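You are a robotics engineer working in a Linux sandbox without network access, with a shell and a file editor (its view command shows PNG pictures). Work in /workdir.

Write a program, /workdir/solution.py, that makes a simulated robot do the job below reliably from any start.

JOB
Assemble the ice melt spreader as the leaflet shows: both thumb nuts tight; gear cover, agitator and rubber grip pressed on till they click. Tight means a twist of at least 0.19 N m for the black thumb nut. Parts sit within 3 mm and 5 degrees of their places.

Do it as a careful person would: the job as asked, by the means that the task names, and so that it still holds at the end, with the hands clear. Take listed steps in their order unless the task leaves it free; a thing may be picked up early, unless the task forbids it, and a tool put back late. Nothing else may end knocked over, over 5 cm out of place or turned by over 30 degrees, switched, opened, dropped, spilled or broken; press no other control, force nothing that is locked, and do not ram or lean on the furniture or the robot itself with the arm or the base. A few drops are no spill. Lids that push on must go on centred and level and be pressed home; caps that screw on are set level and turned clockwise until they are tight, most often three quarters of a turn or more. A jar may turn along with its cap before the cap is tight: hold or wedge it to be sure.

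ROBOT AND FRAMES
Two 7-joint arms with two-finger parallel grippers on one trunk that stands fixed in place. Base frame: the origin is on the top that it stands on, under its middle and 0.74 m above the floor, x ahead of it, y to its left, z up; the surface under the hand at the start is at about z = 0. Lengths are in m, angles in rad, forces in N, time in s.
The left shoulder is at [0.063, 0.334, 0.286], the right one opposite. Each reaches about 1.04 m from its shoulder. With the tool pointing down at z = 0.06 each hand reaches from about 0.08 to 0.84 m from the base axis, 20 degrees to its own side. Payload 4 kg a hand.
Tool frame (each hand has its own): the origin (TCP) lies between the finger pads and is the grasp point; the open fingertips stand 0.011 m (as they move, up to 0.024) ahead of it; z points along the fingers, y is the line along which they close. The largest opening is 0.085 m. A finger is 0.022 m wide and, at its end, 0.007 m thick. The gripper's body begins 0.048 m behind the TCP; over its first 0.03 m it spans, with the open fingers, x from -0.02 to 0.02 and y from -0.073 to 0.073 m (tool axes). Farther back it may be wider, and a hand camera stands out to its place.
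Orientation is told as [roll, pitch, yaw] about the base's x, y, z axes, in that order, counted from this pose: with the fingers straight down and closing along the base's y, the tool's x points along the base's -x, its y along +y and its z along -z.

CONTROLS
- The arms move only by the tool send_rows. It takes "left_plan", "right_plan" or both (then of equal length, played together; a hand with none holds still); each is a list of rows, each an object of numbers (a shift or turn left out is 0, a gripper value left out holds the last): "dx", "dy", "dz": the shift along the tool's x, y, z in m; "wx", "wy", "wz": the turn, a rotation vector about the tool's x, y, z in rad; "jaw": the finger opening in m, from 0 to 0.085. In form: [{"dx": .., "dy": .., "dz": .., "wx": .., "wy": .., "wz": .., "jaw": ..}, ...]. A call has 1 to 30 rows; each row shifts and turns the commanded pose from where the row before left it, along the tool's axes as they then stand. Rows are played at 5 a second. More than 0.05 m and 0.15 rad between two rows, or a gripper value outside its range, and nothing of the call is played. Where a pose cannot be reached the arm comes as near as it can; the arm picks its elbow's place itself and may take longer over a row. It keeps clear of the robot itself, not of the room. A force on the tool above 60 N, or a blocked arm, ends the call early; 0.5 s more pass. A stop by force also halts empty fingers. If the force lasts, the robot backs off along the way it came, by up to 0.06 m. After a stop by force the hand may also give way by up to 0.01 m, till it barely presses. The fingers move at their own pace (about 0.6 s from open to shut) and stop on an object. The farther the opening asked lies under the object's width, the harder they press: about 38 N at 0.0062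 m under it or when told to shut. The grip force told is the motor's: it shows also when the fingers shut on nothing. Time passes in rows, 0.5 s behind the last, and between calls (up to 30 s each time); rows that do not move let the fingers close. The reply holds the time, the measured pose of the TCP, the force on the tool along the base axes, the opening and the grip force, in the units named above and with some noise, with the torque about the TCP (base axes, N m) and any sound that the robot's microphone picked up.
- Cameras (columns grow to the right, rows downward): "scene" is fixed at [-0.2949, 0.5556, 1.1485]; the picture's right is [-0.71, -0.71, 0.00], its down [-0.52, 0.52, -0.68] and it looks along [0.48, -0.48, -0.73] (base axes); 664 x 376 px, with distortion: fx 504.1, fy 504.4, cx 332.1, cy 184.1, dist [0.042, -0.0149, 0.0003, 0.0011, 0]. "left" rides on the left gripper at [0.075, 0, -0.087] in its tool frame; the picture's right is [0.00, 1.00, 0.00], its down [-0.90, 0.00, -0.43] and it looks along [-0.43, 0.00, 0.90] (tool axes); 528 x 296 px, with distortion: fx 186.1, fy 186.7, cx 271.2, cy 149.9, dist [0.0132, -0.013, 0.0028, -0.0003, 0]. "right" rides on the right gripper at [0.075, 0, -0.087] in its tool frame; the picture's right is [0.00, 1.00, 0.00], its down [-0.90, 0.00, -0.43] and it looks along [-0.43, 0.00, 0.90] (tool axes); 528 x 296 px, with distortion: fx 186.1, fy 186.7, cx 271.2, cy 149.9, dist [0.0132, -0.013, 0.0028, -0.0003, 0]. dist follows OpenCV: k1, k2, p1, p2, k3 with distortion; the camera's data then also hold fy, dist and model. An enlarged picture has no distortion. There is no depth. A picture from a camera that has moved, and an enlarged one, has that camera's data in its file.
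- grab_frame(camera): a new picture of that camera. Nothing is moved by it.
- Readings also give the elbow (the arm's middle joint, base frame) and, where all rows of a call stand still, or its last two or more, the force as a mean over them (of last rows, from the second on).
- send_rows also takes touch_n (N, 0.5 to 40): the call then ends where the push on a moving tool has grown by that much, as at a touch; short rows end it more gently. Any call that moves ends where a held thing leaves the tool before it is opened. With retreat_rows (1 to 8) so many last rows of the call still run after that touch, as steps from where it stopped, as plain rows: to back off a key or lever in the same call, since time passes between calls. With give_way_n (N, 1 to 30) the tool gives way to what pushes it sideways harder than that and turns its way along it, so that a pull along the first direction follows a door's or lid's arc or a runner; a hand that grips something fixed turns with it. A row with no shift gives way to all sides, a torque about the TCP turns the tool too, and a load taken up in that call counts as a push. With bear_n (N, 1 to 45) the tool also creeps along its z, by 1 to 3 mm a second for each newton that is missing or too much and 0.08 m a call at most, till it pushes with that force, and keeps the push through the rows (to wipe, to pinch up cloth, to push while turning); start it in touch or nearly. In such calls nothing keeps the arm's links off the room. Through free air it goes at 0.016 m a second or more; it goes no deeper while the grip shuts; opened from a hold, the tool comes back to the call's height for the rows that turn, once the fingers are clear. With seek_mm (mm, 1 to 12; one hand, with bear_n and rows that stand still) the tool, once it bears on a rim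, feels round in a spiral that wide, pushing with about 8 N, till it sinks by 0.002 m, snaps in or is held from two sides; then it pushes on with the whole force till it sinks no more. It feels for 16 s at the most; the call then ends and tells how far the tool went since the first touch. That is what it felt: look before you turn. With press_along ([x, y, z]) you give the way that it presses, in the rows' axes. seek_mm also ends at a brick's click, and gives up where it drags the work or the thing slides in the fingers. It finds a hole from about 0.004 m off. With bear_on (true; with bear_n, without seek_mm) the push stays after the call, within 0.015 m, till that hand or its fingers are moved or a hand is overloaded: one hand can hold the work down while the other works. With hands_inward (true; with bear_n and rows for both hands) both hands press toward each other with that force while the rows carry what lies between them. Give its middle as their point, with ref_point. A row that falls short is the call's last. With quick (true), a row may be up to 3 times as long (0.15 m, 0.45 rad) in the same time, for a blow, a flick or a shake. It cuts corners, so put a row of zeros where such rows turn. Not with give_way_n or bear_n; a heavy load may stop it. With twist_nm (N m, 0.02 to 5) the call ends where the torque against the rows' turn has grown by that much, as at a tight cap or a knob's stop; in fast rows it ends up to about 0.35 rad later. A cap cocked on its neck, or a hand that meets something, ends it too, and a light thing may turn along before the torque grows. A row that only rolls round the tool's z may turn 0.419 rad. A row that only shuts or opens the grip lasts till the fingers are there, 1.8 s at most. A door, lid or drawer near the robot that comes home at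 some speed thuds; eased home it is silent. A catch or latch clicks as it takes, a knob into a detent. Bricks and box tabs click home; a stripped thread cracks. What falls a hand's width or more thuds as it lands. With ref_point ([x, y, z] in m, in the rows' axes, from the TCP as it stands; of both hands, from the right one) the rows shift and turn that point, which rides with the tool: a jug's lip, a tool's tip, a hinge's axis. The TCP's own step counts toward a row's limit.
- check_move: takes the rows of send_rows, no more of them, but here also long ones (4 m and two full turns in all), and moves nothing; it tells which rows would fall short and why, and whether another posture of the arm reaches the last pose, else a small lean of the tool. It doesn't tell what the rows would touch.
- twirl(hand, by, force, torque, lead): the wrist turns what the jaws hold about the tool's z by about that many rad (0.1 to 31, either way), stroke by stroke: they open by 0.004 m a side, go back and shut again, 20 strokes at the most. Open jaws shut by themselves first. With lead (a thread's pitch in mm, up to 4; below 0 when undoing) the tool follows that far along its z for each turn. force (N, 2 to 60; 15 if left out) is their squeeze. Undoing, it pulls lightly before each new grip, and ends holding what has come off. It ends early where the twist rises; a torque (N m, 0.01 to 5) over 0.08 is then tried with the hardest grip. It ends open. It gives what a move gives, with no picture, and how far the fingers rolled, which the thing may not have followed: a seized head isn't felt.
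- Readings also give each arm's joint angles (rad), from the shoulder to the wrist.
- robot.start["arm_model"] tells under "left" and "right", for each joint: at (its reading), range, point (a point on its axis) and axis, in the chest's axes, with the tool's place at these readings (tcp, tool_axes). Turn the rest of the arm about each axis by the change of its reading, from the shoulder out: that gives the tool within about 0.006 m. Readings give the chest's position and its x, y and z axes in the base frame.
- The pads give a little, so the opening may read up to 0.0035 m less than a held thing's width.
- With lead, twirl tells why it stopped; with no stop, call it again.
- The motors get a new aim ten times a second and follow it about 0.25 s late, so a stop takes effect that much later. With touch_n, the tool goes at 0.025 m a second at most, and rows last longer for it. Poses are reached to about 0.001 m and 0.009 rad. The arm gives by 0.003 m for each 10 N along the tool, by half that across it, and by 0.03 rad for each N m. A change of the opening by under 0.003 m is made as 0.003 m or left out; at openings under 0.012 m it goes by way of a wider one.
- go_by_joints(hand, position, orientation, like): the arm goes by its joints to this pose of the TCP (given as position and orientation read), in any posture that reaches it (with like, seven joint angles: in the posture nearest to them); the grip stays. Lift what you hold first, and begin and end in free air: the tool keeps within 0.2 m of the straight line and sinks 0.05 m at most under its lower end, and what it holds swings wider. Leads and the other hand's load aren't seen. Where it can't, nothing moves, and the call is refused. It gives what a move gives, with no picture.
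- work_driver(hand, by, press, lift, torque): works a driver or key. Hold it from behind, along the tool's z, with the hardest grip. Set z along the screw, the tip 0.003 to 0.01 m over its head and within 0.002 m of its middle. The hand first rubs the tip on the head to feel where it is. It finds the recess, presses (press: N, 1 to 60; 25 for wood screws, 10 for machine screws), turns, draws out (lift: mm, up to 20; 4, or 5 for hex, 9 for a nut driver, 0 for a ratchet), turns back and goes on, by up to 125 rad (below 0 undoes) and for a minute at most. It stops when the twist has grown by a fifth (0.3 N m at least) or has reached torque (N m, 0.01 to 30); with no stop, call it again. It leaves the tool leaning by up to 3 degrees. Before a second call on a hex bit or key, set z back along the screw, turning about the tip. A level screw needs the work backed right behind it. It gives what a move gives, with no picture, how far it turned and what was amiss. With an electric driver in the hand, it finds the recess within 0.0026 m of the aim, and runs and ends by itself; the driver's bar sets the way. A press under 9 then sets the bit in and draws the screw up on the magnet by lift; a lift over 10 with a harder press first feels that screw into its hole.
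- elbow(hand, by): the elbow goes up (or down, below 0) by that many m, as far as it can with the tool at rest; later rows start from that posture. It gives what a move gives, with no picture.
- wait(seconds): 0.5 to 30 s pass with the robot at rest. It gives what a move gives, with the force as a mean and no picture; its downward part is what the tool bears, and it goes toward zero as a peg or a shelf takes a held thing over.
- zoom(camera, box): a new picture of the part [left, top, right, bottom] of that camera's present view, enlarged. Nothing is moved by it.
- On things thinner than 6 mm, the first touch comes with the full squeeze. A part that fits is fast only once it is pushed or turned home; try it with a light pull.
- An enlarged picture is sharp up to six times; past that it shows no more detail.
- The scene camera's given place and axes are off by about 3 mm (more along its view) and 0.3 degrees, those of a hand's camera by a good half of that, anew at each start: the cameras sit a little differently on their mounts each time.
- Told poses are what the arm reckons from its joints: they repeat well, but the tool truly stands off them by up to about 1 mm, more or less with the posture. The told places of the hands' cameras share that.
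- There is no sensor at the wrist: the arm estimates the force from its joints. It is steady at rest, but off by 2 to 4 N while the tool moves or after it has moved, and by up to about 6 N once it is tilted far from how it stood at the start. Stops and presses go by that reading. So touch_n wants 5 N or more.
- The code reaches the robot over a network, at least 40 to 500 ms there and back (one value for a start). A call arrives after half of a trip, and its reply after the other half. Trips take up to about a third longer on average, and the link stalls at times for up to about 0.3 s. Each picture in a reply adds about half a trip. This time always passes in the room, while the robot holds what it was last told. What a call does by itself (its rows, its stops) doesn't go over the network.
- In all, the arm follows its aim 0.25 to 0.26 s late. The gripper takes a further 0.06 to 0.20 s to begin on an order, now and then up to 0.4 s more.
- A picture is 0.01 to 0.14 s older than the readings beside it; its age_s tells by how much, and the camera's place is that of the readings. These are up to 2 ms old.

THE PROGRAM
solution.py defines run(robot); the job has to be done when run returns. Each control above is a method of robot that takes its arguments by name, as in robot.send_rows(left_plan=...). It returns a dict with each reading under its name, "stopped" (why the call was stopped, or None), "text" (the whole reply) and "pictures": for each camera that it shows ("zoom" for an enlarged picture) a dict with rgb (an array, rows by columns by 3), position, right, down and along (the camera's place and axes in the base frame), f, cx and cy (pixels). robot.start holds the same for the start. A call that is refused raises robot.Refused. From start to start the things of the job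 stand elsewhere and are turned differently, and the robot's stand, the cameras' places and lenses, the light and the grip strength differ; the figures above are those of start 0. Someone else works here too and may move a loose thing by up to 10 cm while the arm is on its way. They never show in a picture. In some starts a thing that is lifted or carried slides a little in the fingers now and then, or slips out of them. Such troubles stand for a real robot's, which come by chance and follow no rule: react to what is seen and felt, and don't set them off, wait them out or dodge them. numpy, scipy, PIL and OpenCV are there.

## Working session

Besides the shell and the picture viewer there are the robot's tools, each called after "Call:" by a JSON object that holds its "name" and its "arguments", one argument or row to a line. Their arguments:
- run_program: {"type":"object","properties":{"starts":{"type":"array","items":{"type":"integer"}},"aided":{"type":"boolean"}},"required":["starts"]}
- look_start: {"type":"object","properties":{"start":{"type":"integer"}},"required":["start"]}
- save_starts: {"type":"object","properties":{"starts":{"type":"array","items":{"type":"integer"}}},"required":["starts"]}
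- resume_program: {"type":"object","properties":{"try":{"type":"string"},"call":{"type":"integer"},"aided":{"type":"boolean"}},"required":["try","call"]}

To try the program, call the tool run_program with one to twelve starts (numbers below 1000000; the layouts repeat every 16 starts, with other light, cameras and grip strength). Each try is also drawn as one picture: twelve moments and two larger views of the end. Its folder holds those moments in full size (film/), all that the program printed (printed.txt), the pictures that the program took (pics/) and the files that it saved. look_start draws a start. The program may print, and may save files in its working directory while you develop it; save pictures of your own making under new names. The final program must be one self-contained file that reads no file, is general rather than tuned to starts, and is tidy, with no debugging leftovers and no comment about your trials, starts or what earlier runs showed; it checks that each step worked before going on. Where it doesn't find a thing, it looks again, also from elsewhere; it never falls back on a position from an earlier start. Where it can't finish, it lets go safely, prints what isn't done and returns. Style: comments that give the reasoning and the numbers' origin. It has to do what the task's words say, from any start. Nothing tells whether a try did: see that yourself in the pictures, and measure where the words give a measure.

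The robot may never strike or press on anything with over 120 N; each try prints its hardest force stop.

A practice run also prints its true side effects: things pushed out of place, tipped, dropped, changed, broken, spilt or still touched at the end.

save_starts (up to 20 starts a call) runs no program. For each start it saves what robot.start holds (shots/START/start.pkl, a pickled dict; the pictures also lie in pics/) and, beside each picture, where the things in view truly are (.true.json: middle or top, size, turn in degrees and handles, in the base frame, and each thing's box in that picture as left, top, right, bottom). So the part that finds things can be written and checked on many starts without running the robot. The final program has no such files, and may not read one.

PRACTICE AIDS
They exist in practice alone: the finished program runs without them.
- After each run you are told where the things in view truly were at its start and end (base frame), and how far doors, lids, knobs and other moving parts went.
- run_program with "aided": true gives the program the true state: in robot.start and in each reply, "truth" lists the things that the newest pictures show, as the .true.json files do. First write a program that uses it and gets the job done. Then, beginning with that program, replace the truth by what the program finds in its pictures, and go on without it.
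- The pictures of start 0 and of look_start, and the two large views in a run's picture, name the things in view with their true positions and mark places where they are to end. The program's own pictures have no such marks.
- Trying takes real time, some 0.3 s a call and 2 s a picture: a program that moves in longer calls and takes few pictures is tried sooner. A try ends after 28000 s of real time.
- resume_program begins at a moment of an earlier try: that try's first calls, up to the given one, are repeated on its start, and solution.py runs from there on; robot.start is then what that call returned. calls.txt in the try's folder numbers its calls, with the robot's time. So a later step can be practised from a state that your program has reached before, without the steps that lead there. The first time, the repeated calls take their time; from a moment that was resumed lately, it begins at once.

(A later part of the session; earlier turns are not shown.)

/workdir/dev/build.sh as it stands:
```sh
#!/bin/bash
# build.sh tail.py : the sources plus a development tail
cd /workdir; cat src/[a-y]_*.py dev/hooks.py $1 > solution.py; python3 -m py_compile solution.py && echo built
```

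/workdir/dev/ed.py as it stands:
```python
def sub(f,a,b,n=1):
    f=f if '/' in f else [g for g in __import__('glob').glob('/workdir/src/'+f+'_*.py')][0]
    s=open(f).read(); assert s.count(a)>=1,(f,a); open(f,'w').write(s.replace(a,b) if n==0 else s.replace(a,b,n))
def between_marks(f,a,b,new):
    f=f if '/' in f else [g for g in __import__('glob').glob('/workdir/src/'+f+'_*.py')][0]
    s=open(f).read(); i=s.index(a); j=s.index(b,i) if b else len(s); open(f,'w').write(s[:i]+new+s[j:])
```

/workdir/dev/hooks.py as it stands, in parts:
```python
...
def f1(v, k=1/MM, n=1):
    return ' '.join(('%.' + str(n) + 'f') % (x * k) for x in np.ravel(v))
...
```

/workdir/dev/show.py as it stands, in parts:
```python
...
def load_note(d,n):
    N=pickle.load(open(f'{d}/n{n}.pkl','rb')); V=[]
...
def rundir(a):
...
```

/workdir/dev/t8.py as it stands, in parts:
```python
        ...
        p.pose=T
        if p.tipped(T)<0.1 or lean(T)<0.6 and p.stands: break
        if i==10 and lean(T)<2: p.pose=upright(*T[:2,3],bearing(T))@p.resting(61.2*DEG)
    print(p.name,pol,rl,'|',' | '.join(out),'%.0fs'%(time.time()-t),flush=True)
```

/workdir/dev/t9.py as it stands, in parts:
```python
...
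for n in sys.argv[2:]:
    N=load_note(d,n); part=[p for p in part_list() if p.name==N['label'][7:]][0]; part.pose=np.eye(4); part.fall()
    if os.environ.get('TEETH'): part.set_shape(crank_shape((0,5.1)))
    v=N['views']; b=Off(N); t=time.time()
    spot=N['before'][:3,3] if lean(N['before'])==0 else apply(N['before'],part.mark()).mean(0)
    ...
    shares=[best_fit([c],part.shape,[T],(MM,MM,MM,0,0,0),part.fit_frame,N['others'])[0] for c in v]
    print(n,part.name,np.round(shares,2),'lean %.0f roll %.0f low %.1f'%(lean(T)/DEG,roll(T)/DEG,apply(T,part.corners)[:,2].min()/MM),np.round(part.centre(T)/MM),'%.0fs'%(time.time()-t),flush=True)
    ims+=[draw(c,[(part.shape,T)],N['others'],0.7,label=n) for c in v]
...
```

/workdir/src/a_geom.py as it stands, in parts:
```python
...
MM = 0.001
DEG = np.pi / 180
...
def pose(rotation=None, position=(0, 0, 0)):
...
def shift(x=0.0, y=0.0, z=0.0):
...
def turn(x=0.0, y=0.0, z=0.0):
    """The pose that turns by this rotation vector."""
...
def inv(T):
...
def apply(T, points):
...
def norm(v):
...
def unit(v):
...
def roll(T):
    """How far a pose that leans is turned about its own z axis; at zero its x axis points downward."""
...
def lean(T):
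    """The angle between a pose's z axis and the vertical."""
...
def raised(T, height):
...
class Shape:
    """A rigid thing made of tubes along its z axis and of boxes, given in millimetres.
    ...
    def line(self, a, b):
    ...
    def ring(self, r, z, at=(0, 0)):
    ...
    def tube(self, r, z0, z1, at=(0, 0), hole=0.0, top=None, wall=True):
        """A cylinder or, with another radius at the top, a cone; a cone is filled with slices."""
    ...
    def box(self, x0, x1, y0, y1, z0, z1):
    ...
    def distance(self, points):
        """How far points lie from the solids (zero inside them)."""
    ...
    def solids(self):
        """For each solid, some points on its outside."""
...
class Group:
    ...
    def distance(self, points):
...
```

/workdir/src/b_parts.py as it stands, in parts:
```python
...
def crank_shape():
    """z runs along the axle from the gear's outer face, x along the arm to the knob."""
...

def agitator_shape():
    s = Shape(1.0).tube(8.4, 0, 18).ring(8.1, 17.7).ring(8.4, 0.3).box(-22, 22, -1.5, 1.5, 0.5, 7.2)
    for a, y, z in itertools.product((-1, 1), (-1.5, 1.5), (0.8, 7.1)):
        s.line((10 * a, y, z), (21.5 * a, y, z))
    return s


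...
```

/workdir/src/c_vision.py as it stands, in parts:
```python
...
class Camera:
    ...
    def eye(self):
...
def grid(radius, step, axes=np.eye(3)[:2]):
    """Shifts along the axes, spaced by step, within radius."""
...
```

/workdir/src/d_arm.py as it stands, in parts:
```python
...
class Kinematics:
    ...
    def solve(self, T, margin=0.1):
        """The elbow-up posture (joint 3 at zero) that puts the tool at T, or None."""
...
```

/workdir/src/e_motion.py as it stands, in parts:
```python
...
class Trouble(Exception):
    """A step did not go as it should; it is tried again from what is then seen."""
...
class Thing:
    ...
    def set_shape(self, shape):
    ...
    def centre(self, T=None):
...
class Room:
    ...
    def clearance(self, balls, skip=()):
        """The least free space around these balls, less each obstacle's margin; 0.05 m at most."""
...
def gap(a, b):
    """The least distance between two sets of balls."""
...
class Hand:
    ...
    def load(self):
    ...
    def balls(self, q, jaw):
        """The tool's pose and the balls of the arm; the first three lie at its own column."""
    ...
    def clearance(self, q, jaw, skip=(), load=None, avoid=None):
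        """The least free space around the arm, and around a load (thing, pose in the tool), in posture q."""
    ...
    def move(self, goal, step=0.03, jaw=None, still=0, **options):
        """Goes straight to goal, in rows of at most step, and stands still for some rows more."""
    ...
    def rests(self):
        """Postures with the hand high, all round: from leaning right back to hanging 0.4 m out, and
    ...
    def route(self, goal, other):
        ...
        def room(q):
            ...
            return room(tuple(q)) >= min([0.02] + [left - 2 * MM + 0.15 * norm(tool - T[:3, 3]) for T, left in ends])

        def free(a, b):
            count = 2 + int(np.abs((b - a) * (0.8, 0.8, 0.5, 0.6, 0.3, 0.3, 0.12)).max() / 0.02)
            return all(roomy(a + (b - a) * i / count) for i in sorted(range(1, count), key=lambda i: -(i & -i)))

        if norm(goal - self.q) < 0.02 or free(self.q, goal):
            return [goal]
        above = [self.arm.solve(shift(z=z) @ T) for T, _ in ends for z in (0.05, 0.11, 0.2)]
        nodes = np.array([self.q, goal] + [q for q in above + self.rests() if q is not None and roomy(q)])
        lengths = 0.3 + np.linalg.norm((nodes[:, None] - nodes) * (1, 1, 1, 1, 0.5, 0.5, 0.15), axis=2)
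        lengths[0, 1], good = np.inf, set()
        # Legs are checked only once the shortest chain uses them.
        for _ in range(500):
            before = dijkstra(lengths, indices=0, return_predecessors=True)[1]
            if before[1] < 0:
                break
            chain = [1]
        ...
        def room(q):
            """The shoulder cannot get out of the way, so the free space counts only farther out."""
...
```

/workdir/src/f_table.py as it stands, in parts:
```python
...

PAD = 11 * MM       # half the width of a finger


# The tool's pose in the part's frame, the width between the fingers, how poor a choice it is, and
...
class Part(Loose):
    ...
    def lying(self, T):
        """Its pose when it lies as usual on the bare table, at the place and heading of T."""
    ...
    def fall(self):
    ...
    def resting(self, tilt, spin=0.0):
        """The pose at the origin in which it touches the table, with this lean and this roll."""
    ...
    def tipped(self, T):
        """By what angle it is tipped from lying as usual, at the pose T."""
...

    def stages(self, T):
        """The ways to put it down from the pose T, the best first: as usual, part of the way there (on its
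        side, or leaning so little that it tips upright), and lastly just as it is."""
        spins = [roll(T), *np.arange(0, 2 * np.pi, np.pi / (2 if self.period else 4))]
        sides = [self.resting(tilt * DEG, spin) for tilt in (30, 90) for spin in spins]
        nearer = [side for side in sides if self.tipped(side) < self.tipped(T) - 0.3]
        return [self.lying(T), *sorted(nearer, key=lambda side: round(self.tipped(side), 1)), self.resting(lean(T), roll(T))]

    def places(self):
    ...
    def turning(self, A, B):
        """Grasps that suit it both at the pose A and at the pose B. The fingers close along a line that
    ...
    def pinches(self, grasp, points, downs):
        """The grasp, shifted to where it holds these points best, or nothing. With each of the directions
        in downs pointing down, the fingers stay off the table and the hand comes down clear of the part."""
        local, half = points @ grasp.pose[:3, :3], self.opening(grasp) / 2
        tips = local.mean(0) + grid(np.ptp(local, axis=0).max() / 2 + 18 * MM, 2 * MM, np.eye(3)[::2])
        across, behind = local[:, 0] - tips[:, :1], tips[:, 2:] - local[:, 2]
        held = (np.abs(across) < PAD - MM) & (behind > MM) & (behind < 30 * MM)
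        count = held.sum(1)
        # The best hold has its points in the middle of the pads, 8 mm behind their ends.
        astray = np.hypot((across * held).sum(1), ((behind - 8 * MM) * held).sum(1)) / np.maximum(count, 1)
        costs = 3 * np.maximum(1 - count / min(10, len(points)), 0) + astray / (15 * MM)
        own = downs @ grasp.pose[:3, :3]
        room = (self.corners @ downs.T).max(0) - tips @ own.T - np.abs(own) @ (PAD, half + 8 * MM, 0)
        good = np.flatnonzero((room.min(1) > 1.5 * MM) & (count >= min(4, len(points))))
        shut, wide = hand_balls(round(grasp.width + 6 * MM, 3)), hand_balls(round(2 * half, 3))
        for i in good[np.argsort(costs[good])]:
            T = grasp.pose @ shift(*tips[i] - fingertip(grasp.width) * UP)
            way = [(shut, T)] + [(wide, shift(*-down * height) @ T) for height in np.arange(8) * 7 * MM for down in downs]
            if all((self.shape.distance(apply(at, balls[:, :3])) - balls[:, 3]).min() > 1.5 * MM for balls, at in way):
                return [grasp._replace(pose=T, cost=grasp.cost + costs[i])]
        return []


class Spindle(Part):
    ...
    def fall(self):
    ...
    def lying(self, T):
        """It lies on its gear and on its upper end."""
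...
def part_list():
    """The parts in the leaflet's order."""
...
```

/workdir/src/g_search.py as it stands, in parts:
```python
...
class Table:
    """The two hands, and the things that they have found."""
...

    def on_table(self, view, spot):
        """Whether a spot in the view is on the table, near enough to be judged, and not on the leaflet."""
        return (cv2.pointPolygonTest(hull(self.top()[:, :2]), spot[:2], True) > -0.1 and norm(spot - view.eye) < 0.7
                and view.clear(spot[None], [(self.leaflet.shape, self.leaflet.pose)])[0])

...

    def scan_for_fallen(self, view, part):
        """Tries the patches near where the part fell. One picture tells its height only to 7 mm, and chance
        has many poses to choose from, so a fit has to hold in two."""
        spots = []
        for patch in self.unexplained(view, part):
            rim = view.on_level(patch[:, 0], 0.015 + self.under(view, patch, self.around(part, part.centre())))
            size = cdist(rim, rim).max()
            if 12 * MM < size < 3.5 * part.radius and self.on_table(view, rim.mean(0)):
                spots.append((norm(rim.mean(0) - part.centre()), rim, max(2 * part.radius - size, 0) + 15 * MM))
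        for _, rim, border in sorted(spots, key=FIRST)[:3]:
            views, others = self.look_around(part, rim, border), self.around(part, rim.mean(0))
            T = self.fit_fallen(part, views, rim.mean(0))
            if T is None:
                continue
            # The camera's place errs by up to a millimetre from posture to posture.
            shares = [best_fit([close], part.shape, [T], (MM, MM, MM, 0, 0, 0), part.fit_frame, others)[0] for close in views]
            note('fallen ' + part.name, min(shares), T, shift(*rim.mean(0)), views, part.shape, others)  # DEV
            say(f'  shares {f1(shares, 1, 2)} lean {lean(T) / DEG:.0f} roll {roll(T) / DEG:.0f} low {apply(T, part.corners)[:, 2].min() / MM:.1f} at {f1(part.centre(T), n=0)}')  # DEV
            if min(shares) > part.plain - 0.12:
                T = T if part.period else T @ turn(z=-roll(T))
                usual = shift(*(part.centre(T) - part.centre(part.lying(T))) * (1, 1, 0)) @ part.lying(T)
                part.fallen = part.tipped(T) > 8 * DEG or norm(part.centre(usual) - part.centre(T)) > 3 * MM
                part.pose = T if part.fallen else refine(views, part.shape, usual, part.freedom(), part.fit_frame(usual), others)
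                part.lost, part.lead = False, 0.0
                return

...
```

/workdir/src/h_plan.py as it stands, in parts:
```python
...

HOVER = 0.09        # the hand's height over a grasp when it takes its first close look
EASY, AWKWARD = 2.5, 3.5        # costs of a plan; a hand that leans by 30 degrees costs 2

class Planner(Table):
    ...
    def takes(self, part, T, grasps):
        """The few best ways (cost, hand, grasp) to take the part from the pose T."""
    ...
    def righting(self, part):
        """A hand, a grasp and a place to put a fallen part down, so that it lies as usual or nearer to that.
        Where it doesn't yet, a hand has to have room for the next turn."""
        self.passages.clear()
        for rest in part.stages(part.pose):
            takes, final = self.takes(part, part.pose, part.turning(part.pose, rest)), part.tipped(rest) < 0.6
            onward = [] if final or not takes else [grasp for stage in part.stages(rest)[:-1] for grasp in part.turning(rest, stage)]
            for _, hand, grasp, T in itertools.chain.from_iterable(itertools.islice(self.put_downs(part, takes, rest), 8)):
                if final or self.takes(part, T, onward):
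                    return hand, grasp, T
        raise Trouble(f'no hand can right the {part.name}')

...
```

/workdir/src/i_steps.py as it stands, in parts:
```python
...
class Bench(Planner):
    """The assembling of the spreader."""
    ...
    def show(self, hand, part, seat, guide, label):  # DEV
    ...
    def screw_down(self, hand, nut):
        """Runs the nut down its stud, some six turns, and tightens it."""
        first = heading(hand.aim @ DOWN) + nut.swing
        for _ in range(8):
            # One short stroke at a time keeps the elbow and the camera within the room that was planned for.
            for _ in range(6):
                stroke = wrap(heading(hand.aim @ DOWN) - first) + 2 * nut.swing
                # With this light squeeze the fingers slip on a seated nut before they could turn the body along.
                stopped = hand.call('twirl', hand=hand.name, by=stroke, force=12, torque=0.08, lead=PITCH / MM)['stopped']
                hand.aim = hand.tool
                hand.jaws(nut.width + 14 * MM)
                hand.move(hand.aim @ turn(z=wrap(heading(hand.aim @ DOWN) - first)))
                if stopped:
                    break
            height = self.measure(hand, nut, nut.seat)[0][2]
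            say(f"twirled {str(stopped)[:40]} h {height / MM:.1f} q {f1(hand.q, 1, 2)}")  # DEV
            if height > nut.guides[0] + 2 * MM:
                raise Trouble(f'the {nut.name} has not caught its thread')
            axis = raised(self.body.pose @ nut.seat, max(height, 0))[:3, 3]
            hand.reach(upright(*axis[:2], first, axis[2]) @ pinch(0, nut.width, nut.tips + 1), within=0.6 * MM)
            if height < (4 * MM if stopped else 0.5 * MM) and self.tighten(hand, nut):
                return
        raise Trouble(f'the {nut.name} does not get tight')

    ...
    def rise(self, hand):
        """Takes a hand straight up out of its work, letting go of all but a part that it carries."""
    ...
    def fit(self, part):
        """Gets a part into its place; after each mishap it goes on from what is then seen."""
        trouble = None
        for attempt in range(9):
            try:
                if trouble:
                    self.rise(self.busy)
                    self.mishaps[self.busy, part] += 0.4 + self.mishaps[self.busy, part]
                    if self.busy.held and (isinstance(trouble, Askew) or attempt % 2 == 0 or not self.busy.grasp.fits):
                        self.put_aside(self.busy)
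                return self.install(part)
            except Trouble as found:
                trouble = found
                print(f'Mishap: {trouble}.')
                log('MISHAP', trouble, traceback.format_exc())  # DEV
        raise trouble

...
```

```bash
cd /workdir && python3 - <<'E'
import sys; sys.path.insert(0,'dev')
from ed import *
sub('b','''def agitator_shape():
    s = Shape(1.0).tube(8.4, 0, 18).ring(8.1, 17.7).ring(8.4, 0.3).box(-22, 22, -1.5, 1.5, 0.5, 7.2)
    for a, y, z in itertools.product((-1, 1), (-1.5, 1.5), (0.8, 7.1)):
        s.line((10 * a, y, z), (21.5 * a, y, z))
''','''def agitator_shape():
    """Its bore shows from below only."""
    s = Shape(1.0).tube(8.4, 0, 18).ring(8.1, 17.7).ring(8.4, 0.3).ring(4.2, 0).box(-22, 22, -1.5, 1.5, 0.5, 7.2)
    for a, y, z in itertools.product((-1, 1), (-1.5, 1.5), (0.8, 7.1)):
        s.line((10 * a, y, z), (21.5 * a, y, z)).line((22 * a, 0, z), (22 * a, y, z))
''')
sub('f','''    def stages(self, T):
        """The ways to put it down from the pose T, the best first: as usual, part of the way there (on its
        side, or leaning so little that it tips upright), and lastly just as it is."""
        spins = [roll(T), *np.arange(0, 2 * np.pi, np.pi / (2 if self.period else 4))]
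        sides = [self.resting(tilt * DEG, spin) for tilt in (30, 90) for spin in spins]
        nearer = [side for side in sides if self.tipped(side) < self.tipped(T) - 0.3]
        return [self.lying(T), *sorted(nearer, key=lambda side: round(self.tipped(side), 1)), self.resting(lean(T), roll(T))]
''','''    @functools.cached_property
    def bulk(self):
        """Points spread evenly through its solids."""
        points = np.random.default_rng(0).uniform(self.corners.min(0), self.corners.max(0), (20000, 3))
        return points[self.shape.distance(points) == 0][:1000]

    def outcome(self, T):
        """By what angle it ends tipped if it is let go at the pose T, and topples till its middle lies lowest."""
        up, arms = T[2, :3], self.bulk.mean(0) - self.corners
        for _ in range(40):
            tries = unit(up + grid(0.06, 0.03, np.eye(3)))
            up = tries[(arms @ tries.T).max(0).argmin()]
        return round(self.tipped(self.resting(np.arccos(up[2]), np.arctan2(up[1], -up[0]))), 1)

    def stages(self, T):
        """The ways to put it down from the pose T, the best first: as usual, part of the way there (leaning
        so little that it tips upright, or on its side), and lastly just as it is."""
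        spins = [roll(T), *np.arange(0, 2 * np.pi, np.pi / (2 if self.period else 4))]
        sides = [self.resting(tilt * DEG, spin) for tilt in (30, 55, 90) for spin in spins]
        nearer = [side for side in sides if max(self.tipped(side), self.outcome(side)) < self.tipped(T) - 0.3]
        return [self.lying(T), *sorted(nearer, key=self.outcome), self.resting(lean(T), roll(T))]
''')
sub('f','''            way = [(shut, T)] + [(wide, shift(*-down * height) @ T) for height in np.arange(8) * 7 * MM for down in downs]
            if all((self.shape.distance(apply(at, balls[:, :3])) - balls[:, 3]).min() > 1.5 * MM for balls, at in way):
''','''            # The higher the hand, the less well does it know where the part is.
            way = [(shut, T, 1.5 * MM)] + [(wide, shift(*-down * height) @ T, min(1.5 * MM + 0.1 * height, 4 * MM))
                                           for height in np.arange(0, HOVER, 8 * MM) for down in downs]
            if all((self.shape.distance(apply(at, balls[:, :3])) - balls[:, 3]).min() > least for balls, at, least in way):
''')
sub('f','''PAD = 11 * MM       # half the width of a finger
''','''PAD = 11 * MM       # half the width of a finger
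HOVER = 0.09        # the hand's height over a grasp when it takes its first close look
''')
sub('h','''HOVER = 0.09        # the hand's height over a grasp when it takes its first close look
''','')
sub('h','''            takes, final = self.takes(part, part.pose, part.turning(part.pose, rest)), part.tipped(rest) < 0.6
''','''            takes, final = self.takes(part, part.pose, part.turning(part.pose, rest)), part.outcome(rest) < 0.2
''')
sub('h','''        raise Trouble(f'no hand can right the {part.name}')''','''        part.fall()
        raise Trouble(f'no hand can right the {part.name}')''')
sub('g','''            if 12 * MM < size < 3.5 * part.radius and self.on_table(view, rim.mean(0)):
''','''            if 12 * MM < size < 3.5 * part.radius and self.on_table(view, rim.mean(0), 1.5 * view.eye[2]):
''')
sub('g','''    def on_table(self, view, spot):''','''    def on_table(self, view, spot, reach=0.7):''')
sub('g','''norm(spot - view.eye) < 0.7
''','''norm(spot - view.eye) < reach
''')
sub('g','''            if min(shares) > part.plain - 0.12:
                T = T if part.period else T @ turn(z=-roll(T))
''','''            T = self.grounded(part, T if part.period else T @ turn(z=-roll(T)), others)
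            if T is not None and min(shares) > part.plain - 0.12:
''')
sub('g','''    def scan_for_fallen(self, view, part):
        """Tries the patches near where the part fell. One picture tells its height only to 7 mm, and chance
        has many poses to choose from, so a fit has to hold in two."""
''','''    def grounded(self, part, T, others):
        """The fitted pose, set on the table unless another thing props the part. A fit errs by up to 7 mm in
        height; one that floats or sinks farther, or lies within another thing, is no pose at all."""
        low, bulk = apply(T, part.corners)[:, 2].min(), apply(T, part.bulk)
        gaps = np.min([bulk[:, 2] + 1] + [shape.distance(apply(inv(place), bulk)) for shape, place in others], axis=0)
        error = min(low, 0) if gaps.min() < 4 * MM else low
        return raised(T, -error) if abs(error) < 7 * MM and np.mean(gaps == 0) < 0.15 else None

    def scan_for_fallen(self, view, part):
        """Tries the patches near where the part fell. Chance has many poses to choose from, so a fit has to
        hold in two pictures."""
''')
sub('i','''        for attempt in range(9):
            try:
                if trouble:
                    self.rise(self.busy)
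                    self.mishaps[self.busy, part] += 0.4 + self.mishaps[self.busy, part]
''','''        for attempt in range(12):
            try:
                if trouble:
                    self.rise(self.busy)
                    self.mishaps[self.busy, part] = min(2 * self.mishaps[self.busy, part] + 0.4, 5)
''')
sub('dev/t9.py','''    if os.environ.get('TEETH'): part.set_shape(crank_shape((0,5.1)))
''','')
sub('dev/t9.py','''np.round(part.centre(T)/MM),''','''np.round(part.centre(T)/MM),'ok' if b.grounded(part,T,N['others']) is not None else 'REJECT',''')
sub('dev/t8.py','''        if p.tipped(T)<0.1 or lean(T)<0.6 and p.stands: break
''','''        if p.tipped(T)<0.1 or p.outcome(T)<0.2: break
        out[-1]+='(%.0f)'%(p.outcome(T)/DEG)
''')
E
grep -h "^n[0-9]* fallen" runs/073_start0/log.txt | tail -3; python3 dev/t9.py runs/073_start2 279 287 295 & python3 dev/t8.py 3 ; wait
```

```text
n191 fallen black thumb nut s0.66 d -6.1 -1.5 -1.9 r -22.7 87.2 28.5
n198 fallen black thumb nut s0.78 d 1.4 -3.1 -15.9 r -3.3 -0.7 26.9
n221 fallen black thumb nut s0.74 d 26.8 7.7 -7.3 r -72.9 64.3 68.9
279 agitator [0.9  0.96] lean 2 roll -2 low 0.8 [ 370. -403.   10.] ok 9s
gear spindle 94.5 15 | detour 3.5 | direct cost 4.8 tilt 47 z 75 19s
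gear spindle 94.5 15 |  | direct cost inf 1s
gear spindle 94.5 15 |  | direct cost inf 1s
gear crank 0 0 | r w14 c1.2 35/35 ->69 1s
287 agitator [0.92 0.91] lean 179 roll 68 low 1.2 [381. -27.  10.] ok 16s
gear crank 101 165 | l w14 c2.5 24/49 ->30(69) | l w14 c1.7 50/50 ->69 9s
agitator 141 0 | l w17 c4.1 44/46 ->55 0s
agitator 90 -70 | r w17 c3.2 6/54 ->30 0s
flow disc 135 10 | r w50 c2.3 41/65 ->30 0s
black thumb nut 90 0 | r w25 c3.0 45/45 ->0 0s
hopper 62 0 | r w3 c2.4 31/31 ->0 3s
gear crank 97 88 | r w6 c3.6 43/49 ->69 0s
gear crank 97 -88 | r w6 c3.6 43/49 ->69 0s
gear cover 167 0 | r w68 c1.9 56/56 ->55 0s
295 agitator [0.87 0.89] lean 180 roll -45 low 0.9 [421. -47.  10.] ok 16s
gear cover 180 0 | l w68 c1.6 45/45 ->90(92) | l w68 c1.6 45/45 ->0 5s
gear cover 90 0 | r w68 c1.6 45/45 ->0 1s
gear cover 90 90 | l w22 c3.4 57/33 ->0 1s
gear cover 90 180 | l w68 c1.6 45/45 ->0 1s
gear cover 165 90 | r w72 c1.3 38/38 ->90(92) | r w22 c4.5 48/44 ->0 5s
black thumb nut 90 0 | r w25 c3.0 45/45 ->0 0s
black thumb nut 180 0 | r w25 c3.5 57/33 ->90(92) | r w25 c3.5 33/57 ->0 1s
flow disc 180 0 | l w50 c1.5 45/45 ->90(138) | l w50 c1.1 30/30 ->30 4s
flow disc 130 40 | l w50 c2.2 38/62 ->30 0s
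agitator 180 0 | l w44 c3.2 57/33 ->90(92) | r w44 c2.4 6/54 ->30 1s
agitator 90 68 | r w17 c1.8 12/12 ->90(92) | r w17 c3.2 6/54 ->30 1s
rubber grip 0 0 | l w28 c1.6 45/45 ->90 1s
rubber grip 180 0 | r w28 c1.9 57/33 ->90 1s
hopper 61.2 0 | r w3 c2.8 7/55 ->0 3s
hopper 180 0 | r w64 c2.2 63/63 ->55(63) | r w3 c2.2 31/31 ->0 26s
spinner disc 12 30 | r w20 c0.5 6/6 ->0 2s
hopper deck 10 50 | r w57 c0.3 5/5 ->0 1s
lump sieve 14 0 | l w16 c0.3 7/7 ->0 1s
```

```bash
cd /workdir && python3 dev/t9.py runs/073_start0 221 191 && python3 dev/t9.py runs/073_start4 350 && python3 - <<'E'
exec(open('/workdir/dev/off.py').read())
for p in part_list():
    p.pose=p.rests()[0]; p.fall(); print(p.name, p.outcome(p.lying(p.pose)), len(p.bulk), f1(p.bulk.mean(0)))
E
f() { grep -vE '^  \[|^  File|^    |^Traceback|^$|scan s0|^During|^<run_path' runs/073_start$1/log.txt | cut -c1-150 | sed 's/Traceback (most.*//'; }; f 4 | awk '/DROPPED gear crank/{p=1} /== gear cover/{p=0} p' | grep -vE 'LANDED scene|^n[0-9]+ (find|body|fallen)|^  (rest|holder|cover|disc|deck|nut|hopper|sieve|agitator|grip|flip)' | head -90
```

```text
DROPPED gear crank at 288 -459 134 from body 227 -33 133 ['run', 'fit', 'install', 'fetch', 'carry']
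  LANDED right 277 -503 13 tilt 97 yaw -108.0
MISHAP the gear crank was let fall 
  shares 0.70 0.71 lean 103 roll 102 low 0.5 at 278 -502 14
== gear crank: carried by right, tilts 37 37 w 14 cost 2.2 to 421 107 lean 103 -> 30
n90 gear crank s0.80 d 0.3 0.1 -1.0 r -0.8 3.8 0.0
n91 gear crank s0.77 d -0.2 0.1 0.2 r 0.7 1.0 0.5
n92 gear crank s0.80 d 0.0 -0.1 0.3 r 0.4 0.2 -0.1
width 13.7 of 14.5
n93 gripped s0.82 d -0.0 -0.2 0.1 r 0.1 0.2 0.2
DROPPED gear crank at 278 -502 40 from body 265 -56 39 ['fetch', 'carry', 'lift', 'lift', 'move']
  LANDED right 269 -502 13 tilt 97 yaw -99.0
MISHAP the gear crank has slipped out 
lookout right 270 -480 300 90
  shares 0.73 0.76 lean 105 roll 102 low -0.4 at 269 -502 14
== gear crank: carried by right, tilts 38 38 w 14 cost 2.2 to 421 107 lean 105 -> 30
n98 gear crank s0.75 d -0.3 0.2 -1.1 r -2.5 3.2 0.5
n99 gear crank s0.77 d -0.1 0.2 -0.3 r 0.3 1.6 0.6
n100 gear crank s0.79 d -0.1 -0.5 0.3 r -0.2 -0.4 -0.2
width 13.7 of 14.5
n101 gripped s0.82 d 0.1 0.2 0.1 r -0.0 0.2 -0.1
n102 hold SLID s0.67 d -2.0 -0.2 4.5 r -0.2 2.9 0.3
  shares 0.75 0.71 lean 101 roll 104 low -3.4 at 413 147 11
== gear crank: carried by left, tilts 51 57 w 6 cost 3.9 to 421 80 lean 101 -> 69
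n106 gear crank s0.48 d 0.1 0.3 1.6 r -2.3 0.2 0.2
MISHAP the gear crank is not where it was 
STUCK start -16.5 goal 50.0 spots 9 0.07 0.79 -0.03 1.11 -0.58 1.92 -0.51 | 0.26 0.10 0.00 1.78 -0.00 1.26 -1.83 | -0.01 -0.85 0.00 1.70 -0.00 1.85 0.
STUCK start -16.5 goal 42.3 spots 9 0.07 0.79 -0.03 1.11 -0.58 1.92 -0.51 | 0.43 0.46 0.00 1.28 -0.00 1.40 -0.43 | -0.01 -0.85 0.00 1.70 -0.00 1.85 0.
STUCK start -16.5 goal 50.0 spots 9 0.07 0.79 -0.03 1.11 -0.58 1.92 -0.51 | 0.26 0.10 0.00 1.78 -0.00 1.26 -0.26 | -0.01 -0.85 0.00 1.70 -0.00 1.85 0.
STUCK start -16.5 goal 50.0 spots 9 0.07 0.79 -0.03 1.11 -0.58 1.92 -0.51 | 0.56 0.21 0.00 1.64 -0.00 1.29 -0.56 | -0.01 -0.85 0.00 1.70 -0.00 1.85 0.
STUCK start -16.5 goal 50.0 spots 9 0.07 0.79 -0.03 1.11 -0.58 1.92 -0.51 | 0.26 0.10 0.00 1.78 -0.00 1.26 1.31 | -0.01 -0.85 0.00 1.70 -0.00 1.85 0.0
STUCK start -16.5 goal 50.0 spots 9 0.07 0.79 -0.03 1.11 -0.58 1.92 -0.51 | 0.56 0.21 0.00 1.64 -0.00 1.29 1.01 | -0.01 -0.85 0.00 1.70 -0.00 1.85 0.0
STUCK start -16.5 goal 50.0 spots 9 0.07 0.79 -0.03 1.11 -0.58 1.92 -0.51 | -0.09 0.08 0.00 1.80 0.00 1.26 0.09 | -0.01 -0.85 0.00 1.70 -0.00 1.85 0.0
STUCK start -16.5 goal 50.0 spots 9 0.07 0.79 -0.03 1.11 -0.58 1.92 -0.51 | -0.09 0.08 0.00 1.80 0.00 1.26 -1.48 | -0.01 -0.85 0.00 1.70 -0.00 1.85 0.
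STUCK start -16.5 goal 50.0 spots 9 0.07 0.79 -0.03 1.11 -0.58 1.92 -0.51 | 0.40 -0.17 0.00 2.04 0.00 1.28 -1.97 | -0.01 -0.85 0.00 1.70 -0.00 1.85 0.
STUCK start -16.5 goal 50.0 spots 9 0.07 0.79 -0.03 1.11 -0.58 1.92 -0.51 | 0.40 -0.17 0.00 2.04 0.00 1.28 1.17 | -0.01 -0.85 0.00 1.70 -0.00 1.85 0.0
  shares 0.49 0.73 lean 155 roll 35 low -20.4 at 43 -161 33
STUCK start -16.5 goal 50.0 spots 9 0.07 0.79 -0.03 1.11 -0.58 1.92 -0.51 | 0.26 0.10 0.00 1.78 -0.00 1.26 -1.83 | 1.65 -0.16 0.01 2.45 0.00 0.85 2.28
STUCK start -16.5 goal 42.3 spots 9 0.07 0.79 -0.03 1.11 -0.58 1.92 -0.51 | 0.43 0.46 0.00 1.28 -0.00 1.40 -0.43 | 1.65 -0.16 0.01 2.45 0.00 0.85 2.28
STUCK start -16.5 goal 50.0 spots 9 0.07 0.79 -0.03 1.11 -0.58 1.92 -0.51 | 0.26 0.10 0.00 1.78 -0.00 1.26 -0.26 | 1.65 -0.16 0.01 2.45 0.00 0.85 2.28
STUCK start -16.5 goal 50.0 spots 9 0.07 0.79 -0.03 1.11 -0.58 1.92 -0.51 | 0.56 0.21 0.00 1.64 -0.00 1.29 -0.56 | 1.65 -0.16 0.01 2.45 0.00 0.85 2.28
STUCK start -16.5 goal 50.0 spots 9 0.07 0.79 -0.03 1.11 -0.58 1.92 -0.51 | 0.26 0.10 0.00 1.78 -0.00 1.26 1.31 | 1.65 -0.16 0.01 2.45 0.00 0.85 2.28
STUCK start -16.5 goal 50.0 spots 9 0.07 0.79 -0.03 1.11 -0.58 1.92 -0.51 | 0.56 0.21 0.00 1.64 -0.00 1.29 1.01 | 1.65 -0.16 0.01 2.45 0.00 0.85 2.28
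STUCK start -16.5 goal 50.0 spots 9 0.07 0.79 -0.03 1.11 -0.58 1.92 -0.51 | -0.09 0.08 0.00 1.80 0.00 1.26 0.09 | 1.65 -0.16 0.01 2.45 0.00 0.85 2.28
STUCK start 50.0 goal 50.0 spots 8 0.00 -0.85 0.00 1.70 -0.00 1.85 0.00 | 0.94 0.62 0.00 1.01 0.00 1.51 2.21 | 0.07 0.79 -0.03 1.11 -0.58 1.92 -0.51
STUCK start -16.5 goal 50.0 spots 9 0.07 0.79 -0.03 1.11 -0.58 1.92 -0.51 | -0.09 0.08 0.00 1.80 0.00 1.26 -1.48 | 0.00 -0.85 0.00 1.70 -0.00 1.85 0.0
STUCK start -16.5 goal 50.0 spots 9 0.07 0.79 -0.03 1.11 -0.58 1.92 -0.51 | 0.40 -0.17 0.00 2.04 0.00 1.28 -1.97 | 0.00 -0.85 0.00 1.70 -0.00 1.85 0.0
MISHAP the gear crank is not to be found 
  shares 0.75 0.27 lean 159 roll -10 low -18.3 at 47 -158 36
STUCK start -16.5 goal 42.3 spots 9 0.07 0.79 -0.03 1.11 -0.58 1.92 -0.51 | 0.43 0.46 0.00 1.28 -0.00 1.40 -0.43 | 1.67 -0.16 0.01 2.45 0.00 0.84 2.27
STUCK start -16.5 goal 50.0 spots 9 0.07 0.79 -0.03 1.11 -0.58 1.92 -0.51 | 0.26 0.10 0.00 1.78 -0.00 1.26 -1.83 | 1.67 -0.16 0.01 2.45 0.00 0.84 2.27
STUCK start -16.5 goal 50.0 spots 9 0.07 0.79 -0.03 1.11 -0.58 1.92 -0.51 | 0.26 0.10 0.00 1.78 -0.00 1.26 -0.26 | 1.67 -0.16 0.01 2.45 0.00 0.84 2.27
STUCK start -16.5 goal 50.0 spots 9 0.07 0.79 -0.03 1.11 -0.58 1.92 -0.51 | 0.56 0.21 0.00 1.64 -0.00 1.29 -0.56 | 1.67 -0.16 0.01 2.45 0.00 0.84 2.27
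STUCK start -16.5 goal 50.0 spots 9 0.07 0.79 -0.03 1.11 -0.58 1.92 -0.51 | 0.26 0.10 0.00 1.78 -0.00 1.26 1.31 | 1.67 -0.16 0.01 2.45 0.00 0.84 2.27
STUCK start -16.5 goal 50.0 spots 9 0.07 0.79 -0.03 1.11 -0.58 1.92 -0.51 | 0.56 0.21 0.00 1.64 -0.00 1.29 1.01 | 1.67 -0.16 0.01 2.45 0.00 0.84 2.27
STUCK start -16.5 goal 50.0 spots 9 0.07 0.79 -0.03 1.11 -0.58 1.92 -0.51 | -0.09 0.08 0.00 1.80 0.00 1.26 0.09 | 1.67 -0.16 0.01 2.45 0.00 0.84 2.27
STUCK start 50.0 goal 50.0 spots 8 -0.01 -0.85 0.00 1.70 -0.00 1.85 0.01 | 0.94 0.62 0.00 1.01 0.00 1.51 2.21 | 0.07 0.79 -0.03 1.11 -0.58 1.92 -0.51
STUCK start -16.5 goal 50.0 spots 9 0.07 0.79 -0.03 1.11 -0.58 1.92 -0.51 | -0.09 0.08 0.00 1.80 0.00 1.26 -1.48 | -0.01 -0.85 0.00 1.70 -0.00 1.85 0.
STUCK start -16.5 goal 50.0 spots 9 0.07 0.79 -0.03 1.11 -0.58 1.92 -0.51 | 0.40 -0.17 0.00 2.04 0.00 1.28 -1.97 | -0.01 -0.85 0.00 1.70 -0.00 1.85 0.
STUCK start -16.5 goal 38.6 spots 8 0.07 0.79 -0.03 1.11 -0.58 1.92 -0.51 | 1.60 0.54 0.00 1.55 -0.00 1.06 0.76 | 1.58 -0.15 -0.06 2.45 -0.01 0.84 -0.
  shares 0.70 0.42 lean 153 roll -8 low -15.7 at 47 -156 39
STUCK start -16.5 goal 42.3 spots 9 0.07 0.79 -0.03 1.11 -0.58 1.92 -0.51 | 0.43 0.46 0.00 1.28 -0.00 1.40 -0.43 | 1.70 -0.15 0.05 2.45 0.01 0.84 2.26
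STUCK start -16.5 goal 50.0 spots 9 0.07 0.79 -0.03 1.11 -0.58 1.92 -0.51 | 0.26 0.10 0.00 1.78 -0.00 1.26 -1.83 | 1.70 -0.15 0.05 2.45 0.01 0.84 2.26
STUCK start -16.5 goal 50.0 spots 9 0.07 0.79 -0.03 1.11 -0.58 1.92 -0.51 | 0.26 0.10 0.00 1.78 -0.00 1.26 -0.26 | 1.70 -0.15 0.05 2.45 0.01 0.84 2.26
STUCK start -16.5 goal 50.0 spots 9 0.07 0.79 -0.03 1.11 -0.58 1.92 -0.51 | 0.56 0.21 0.00 1.64 -0.00 1.29 -0.56 | 1.70 -0.15 0.05 2.45 0.01 0.84 2.26
STUCK start -16.5 goal 50.0 spots 9 0.07 0.79 -0.03 1.11 -0.58 1.92 -0.51 | 0.26 0.10 0.00 1.78 -0.00 1.26 1.31 | 1.70 -0.15 0.05 2.45 0.01 0.84 2.26
STUCK start -16.5 goal 50.0 spots 9 0.07 0.79 -0.03 1.11 -0.58 1.92 -0.51 | 0.56 0.21 0.00 1.64 -0.00 1.29 1.01 | 1.70 -0.15 0.05 2.45 0.01 0.84 2.26
STUCK start -16.5 goal 50.0 spots 9 0.07 0.79 -0.03 1.11 -0.58 1.92 -0.51 | -0.09 0.08 0.00 1.80 0.00 1.26 0.09 | 1.70 -0.15 0.05 2.45 0.01 0.84 2.26
STUCK start 50.0 goal 50.0 spots 8 -0.01 -0.85 -0.00 1.70 -0.00 1.85 0.01 | 0.94 0.62 0.00 1.01 0.00 1.51 2.21 | 0.07 0.79 -0.03 1.11 -0.58 1.92 -0.51
STUCK start -16.5 goal 50.0 spots 9 0.07 0.79 -0.03 1.11 -0.58 1.92 -0.51 | -0.09 0.08 0.00 1.80 0.00 1.26 -1.48 | -0.01 -0.85 -0.00 1.70 -0.00 1.85 0
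STUCK start -16.5 goal 50.0 spots 9 0.07 0.79 -0.03 1.11 -0.58 1.92 -0.51 | 0.40 -0.17 0.00 2.04 0.00 1.28 -1.97 | -0.01 -0.85 -0.00 1.70 -0.00 1.85 0
MISHAP the gear crank is not to be found 
  shares 0.70 0.38 lean 161 roll -10 low -19.0 at 47 -158 35
STUCK start -16.5 goal 42.3 spots 9 0.07 0.79 -0.03 1.11 -0.58 1.92 -0.51 | 0.43 0.46 0.00 1.28 -0.00 1.40 -0.43 | 1.64 -0.15 -0.00 2.45 0.00 0.84 2.2
STUCK start -16.5 goal 50.0 spots 9 0.07 0.79 -0.03 1.11 -0.58 1.92 -0.51 | 0.26 0.10 0.00 1.78 -0.00 1.26 -1.83 | 1.64 -0.15 -0.00 2.45 0.00 0.84 2.2
STUCK start -16.5 goal 50.0 spots 9 0.07 0.79 -0.03 1.11 -0.58 1.92 -0.51 | 0.26 0.10 0.00 1.78 -0.00 1.26 -0.26 | 1.64 -0.15 -0.00 2.45 0.00 0.84 2.2
STUCK start -16.5 goal 50.0 spots 9 0.07 0.79 -0.03 1.11 -0.58 1.92 -0.51 | 0.56 0.21 0.00 1.64 -0.00 1.29 -0.56 | 1.64 -0.15 -0.00 2.45 0.00 0.84 2.2
STUCK start -16.5 goal 50.0 spots 9 0.07 0.79 -0.03 1.11 -0.58 1.92 -0.51 | 0.26 0.10 0.00 1.78 -0.00 1.26 1.31 | 1.64 -0.15 -0.00 2.45 0.00 0.84 2.27
STUCK start -16.5 goal 50.0 spots 9 0.07 0.79 -0.03 1.11 -0.58 1.92 -0.51 | 0.56 0.21 0.00 1.64 -0.00 1.29 1.01 | 1.64 -0.15 -0.00 2.45 0.00 0.84 2.27
STUCK start -16.5 goal 50.0 spots 9 0.07 0.79 -0.03 1.11 -0.58 1.92 -0.51 | -0.09 0.08 0.00 1.80 0.00 1.26 0.09 | 1.64 -0.15 -0.00 2.45 0.00 0.84 2.27
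STUCK start 50.0 goal 50.0 spots 8 -0.01 -0.85 0.00 1.70 -0.00 1.85 0.01 | 0.94 0.62 0.00 1.01 0.00 1.51 2.21 | 0.07 0.79 -0.03 1.11 -0.58 1.92 -0.51
STUCK start -16.5 goal 50.0 spots 9 0.07 0.79 -0.03 1.11 -0.58 1.92 -0.51 | -0.09 0.08 0.00 1.80 0.00 1.26 -1.48 | -0.01 -0.85 0.00 1.70 -0.00 1.85 0.
STUCK start -16.5 goal 50.0 spots 9 0.07 0.79 -0.03 1.11 -0.58 1.92 -0.51 | 0.40 -0.17 0.00 2.04 0.00 1.28 -1.97 | -0.01 -0.85 0.00 1.70 -0.00 1.85 0.
STUCK start -16.5 goal 38.3 spots 8 0.07 0.79 -0.03 1.11 -0.58 1.92 -0.51 | 1.60 0.54 0.00 1.55 -0.00 1.06 0.76 | 1.58 -0.14 -0.05 2.44 -0.01 0.84 -0.
  shares 0.64 0.66 lean 153 roll 18 low -1.8 at 36 -166 53
== gear crank: carried by left, tilts 6 58 w 14 cost 4.6 to 422 158 lean 153 -> 90
n137 gear crank s0.00 d 0.0 0.0 0.0 r 0.0 0.0 0.0
MISHAP the gear crank is not where it was 
  shares 0.82 0.78 lean 101 roll 97 low 0.1 at 413 147 13
== gear crank: carried by left, tilts 48 53 w 6 cost 3.8 to 422 40 lean 101 -> 69Traceback (most recent call last):
  File "/workdir/dev/t9.py", line 19, in <module>
    shares=[best_fit([c],part.shape,[T],(MM,MM,MM,0,0,0),part.fit_frame,N['others'])[0] for c in v]
            ~~~~~~~~^^^^^^^^^^^^^^^^^^^^^^^^^^^^^^^^^^^^^^^^^^^^^^^^^^^^^^^^^^^^^^^^
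  File "/workdir/src/c_vision.py", line 205, in best_fit
    T = refine(views, shape, guess, freedom, frame(guess), others, reach)
  File "/workdir/src/c_vision.py", line 157, in refine
    world, normals, offset, weight = matches(view, shape, T, step, others)
                                     ~~~~~~~^^^^^^^^^^^^^^^^^^^^^^^^^^^^^^
  File "/workdir/src/c_vision.py", line 131, in matches
    points, pixels, normals = view.edges(shape, T, others)
                              ~~~~~~~~~~^^^^^^^^^^^^^^^^^^
  File "/workdir/src/c_vision.py", line 47, in edges
    eye = apply(inv(T), self.eye)
                ~~~^^^
  File "/workdir/src/a_geom.py", line 41, in inv
    return pose(T[:3, :3].T, -T[:3, :3].T @ T[:3, 3])
                ~^^^^^^^^
TypeError: 'NoneType' object is not subscriptable
```

```bash
cd /workdir && python3 - <<'E'
exec(open('/workdir/dev/show.py').read().split("if __name__")[0])
for d,n in (('runs/073_start0',221),('runs/073_start4',350),('runs/073_start0',191)):
    N=load_note(rundir(d),n); part=[p for p in part_list() if p.name==N['label'][7:]][0]; T=N['T']
    bulk=apply(T,part.bulk); gaps=np.min([bulk[:,2]+1]+[s.distance(apply(inv(P),bulk)) for s,P in N['others']],axis=0)
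    print(n,Table.grounded(None,part,T,N['others']) is not None,np.mean(gaps==0),gaps.min())
for p in part_list():
    p.pose=p.rests()[0]; p.fall(); print(p.name, p.outcome(p.lying(p.pose)), len(p.bulk), np.round(p.bulk.mean(0)/MM,1))
E
grep -A22 -m1 '^n106 ' runs/073_start4/log.txt | grep -E '^  \[' | cut -c1-120;  grep -B8 -m1 '^n106 ' runs/073_start4/log.txt | cut -c1-120; python3 dev/show.py runs/073_start4 2 1.0 106 105:0 105:1 137
```

```text
221 False 0.631 0.0
350 False 0.884 0.0
191 True 0.0 0.10726993350482514
gear spindle 0.0 1000 [ 0.2  0.2 40.7]
gear crank 0.1 1000 [ 9.6  0.  35.2]
gear cover 0.0 1000 [ 7.8 -0.3 19.4]
spinner disc 0.0 1000 [-0.4 -0.1  4.2]
hopper deck 0.0 1000 [0.8 1.4 2.9]
black thumb nut 0.0 1000 [-0.1 -0.   7.4]
black thumb nut 0.0 1000 [-0.1 -0.   7.4]
flow disc 0.0 1000 [0.4 0.1 4.2]
agitator 0.0 1000 [-0.2 -0.   7.9]
rubber grip 0.0 1000 [-0.1  0.  43.4]
hopper 0.0 1000 [ 1.1 -0.2 46.2]
lump sieve 0.0 608 [ 1.  -0.4  7.1]
  [351] t718 r go_by_joints  p 112.2 -328.6 491.6 F 0 1 -2 Tz 0.04 w 85.1  
  [352] t720 l go_by_joints  p 313.3 267.7 392.8 F 0 1 -0 Tz -0.13 w 85.1  
  [353] t722 l go_by_joints  p 376.0 167.7 182.9 F 0 1 0 Tz -0.13 w 85.1  
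n105 fallen gear crank s0.71 d 68.2 -54.5 1.4 r 14.7 -120.7 -93.2
  shares 0.75 0.71 lean 101 roll 104 low -3.4 at 413 147 11
== gear crank: carried by left, tilts 51 57 w 6 cost 3.9 to 421 80 lean 101 -> 69
  [356] t757 l go_by_joints  p 460.7 130.5 129.3 F 2 0 2 Tz -0.12 w 85.1  
  [357] t758 l send_rows  p 460.5 130.5 129.4 F 2 0 2 Tz -0.12 w 23.2  
n106 gear crank s0.48 d 0.1 0.3 1.6 r -2.3 0.2 0.2
```

View /tmp/a.png

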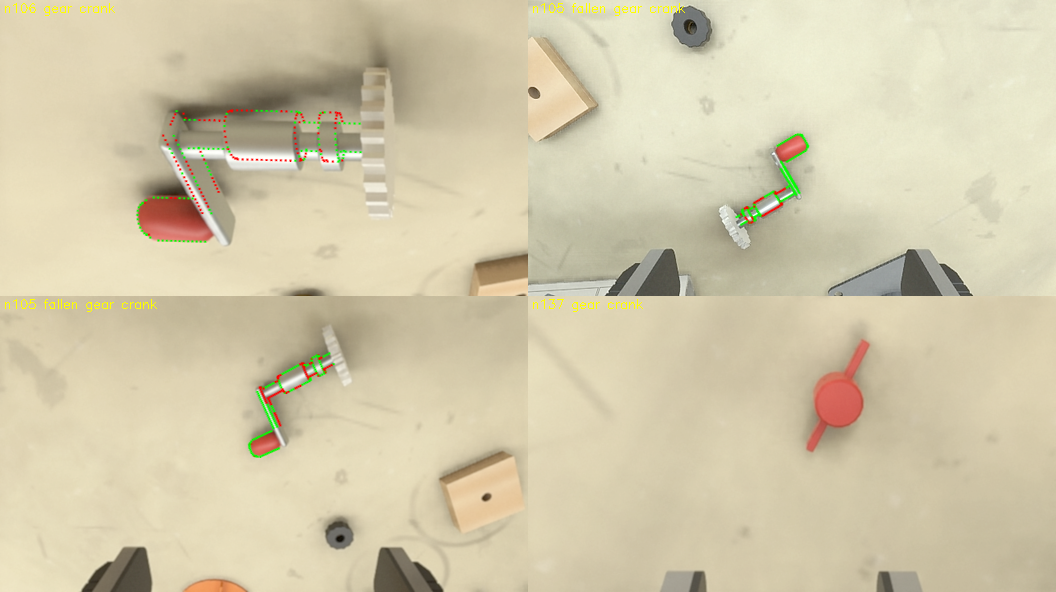

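```bash
cd /workdir && awk '/^n106 /{p=1} /^STUCK/{if(p)exit} p' runs/073_start4/log.txt | grep -E '^  \[' | cut -c1-120; python3 - <<'E'
exec(open('/workdir/dev/off.py').read())
f=open('/workdir/runs/073_start4/states.pkl','rb'); start=pickle.load(f)
while True:
    s=pickle.load(f)
    if s['call']>=368: break
class R: pass
r=R(); r.start=start; b=Bench(r); b.room.wall=s['wall']
for t,(T,_,m) in zip(b.room.things,s['things']): t.pose=T
h=b.hands[0]; q=np.array([0.07,0.79,-0.03,1.11,-0.58,1.92,-0.51]); tool,balls=h.balls(q,.085)
print(tool[:3,3],h.clearance(q,.085),h.room.clearance(balls[9:]),gap(balls[16:],balls[:7]))
for t in b.room.things:
    if t.pose is not None: print(t.name, (t.shape.distance(apply(inv(t.pose),balls[9:,:3]))-balls[9:,3]).min().round(3),end='; ')
print(); print(b.leaflet.pose[:3,3], b.room.wall[:3,3]); print(np.round(balls[:20],3))
E
```

```text
  [360] t762 l send_rows  p 460.5 130.5 129.3 F 2 0 2 Tz -0.10 w 31.2  
  [361] t763 l send_rows  p 460.5 130.5 168.9 F 3 -1 0 Tz -0.44 w 31.2  
  [362] t765 l send_rows  p 460.4 130.5 209.3 F 4 0 0 Tz -0.52 w 31.2  
  [363] t766 l send_rows  p 460.3 130.8 248.4 F 2 0 1 Tz -0.34 w 31.2  
  [364] t768 l send_rows  p 460.5 131.1 289.1 F 2 0 -0 Tz -0.37 w 31.2  
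  [365] t770 l send_rows  p 460.5 131.3 288.0 F 4 -2 2 Tz -0.61 w 85.1  
[0.46093841 0.13209754 0.28846201] -0.016498833638411377 -0.016498833638411377 0.21031840607637542
left column 0.303; right column 0.537; spreader body 0.37; gear spindle 0.415; gear crank 0.236; gear cover 0.353; spinner disc 0.333; hopper deck 0.252; black thumb nut 0.295; black thumb nut 0.408; flow disc 0.327; agitator 0.556; rubber grip 0.584; hopper 0.627; lump sieve 0.715; spindle holder 0.311; crank rest 0.44; spreader leaflet 0.124; trunk 0.431; 
[ 0.61807529 -0.14560989  0.        ] [ 0.73778298 -0.13723911  0.        ]
[[0.06  0.335 0.286 0.055]
 [0.098 0.333 0.323 0.055]
 [0.135 0.33  0.36  0.055]
 [0.172 0.328 0.397 0.055]
 [0.209 0.325 0.434 0.055]
 [0.247 0.322 0.471 0.055]
 [0.284 0.32  0.508 0.055]
 [0.321 0.317 0.545 0.055]
 [0.358 0.314 0.582 0.055]
 [0.358 0.314 0.582 0.05 ]
 [0.408 0.309 0.565 0.05 ]
 [0.457 0.303 0.548 0.05 ]
 [0.506 0.297 0.532 0.05 ]
 [0.555 0.291 0.515 0.05 ]
 [0.605 0.285 0.498 0.05 ]
 [0.654 0.279 0.481 0.05 ]
 [0.654 0.279 0.481 0.045]
 [0.625 0.257 0.452 0.045]
 [0.596 0.235 0.423 0.045]
 [0.567 0.213 0.394 0.045]]
```

```bash
cd /workdir && python3 - <<'E'
import sys; sys.path.insert(0,'dev')
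from ed import *
sub('i','''        for _ in range(8):
            if hand.clearance(hand.q, hand.width, load=hand.held and (hand.held, hand.hold)) > 0.04 and hand.tool[2, 3] > 0.2:
                break
            if hand.arm.solve(raised(hand.aim, 0.04), 0.05) is not None:
                hand.move(raised(hand.aim, 0.04), step=0.01)
''','''        work = [self.body, *self.parts]
        for _ in range(8):
            free = hand.clearance(hand.q, hand.width, load=hand.held and (hand.held, hand.hold)) > 0.04 and hand.tool[2, 3] > 0.2
            # The arm stays under the shelf.
            q = hand.arm.solve(raised(hand.aim, 0.04), 0.05)
            if free or q is None or hand.clearance(q, hand.width, work) < min(hand.clearance(hand.q, hand.width, work) - 2 * MM, 0.01):
                break
            hand.move(raised(hand.aim, 0.04), step=0.01)
''')
sub('e','''for z in (0.05, 0.11, 0.2)]''','''for z in (-0.04, 0.05, 0.11, 0.2)]''')
sub('e','''        above = [self.arm.solve''','''        nearby = [self.arm.solve''')
sub('e','''for q in above + self.rests()''','''for q in nearby + self.rests()''')
E
dev/build.sh dev/tail0.py; cp -r src bak/src_u1
```

```text
built
```

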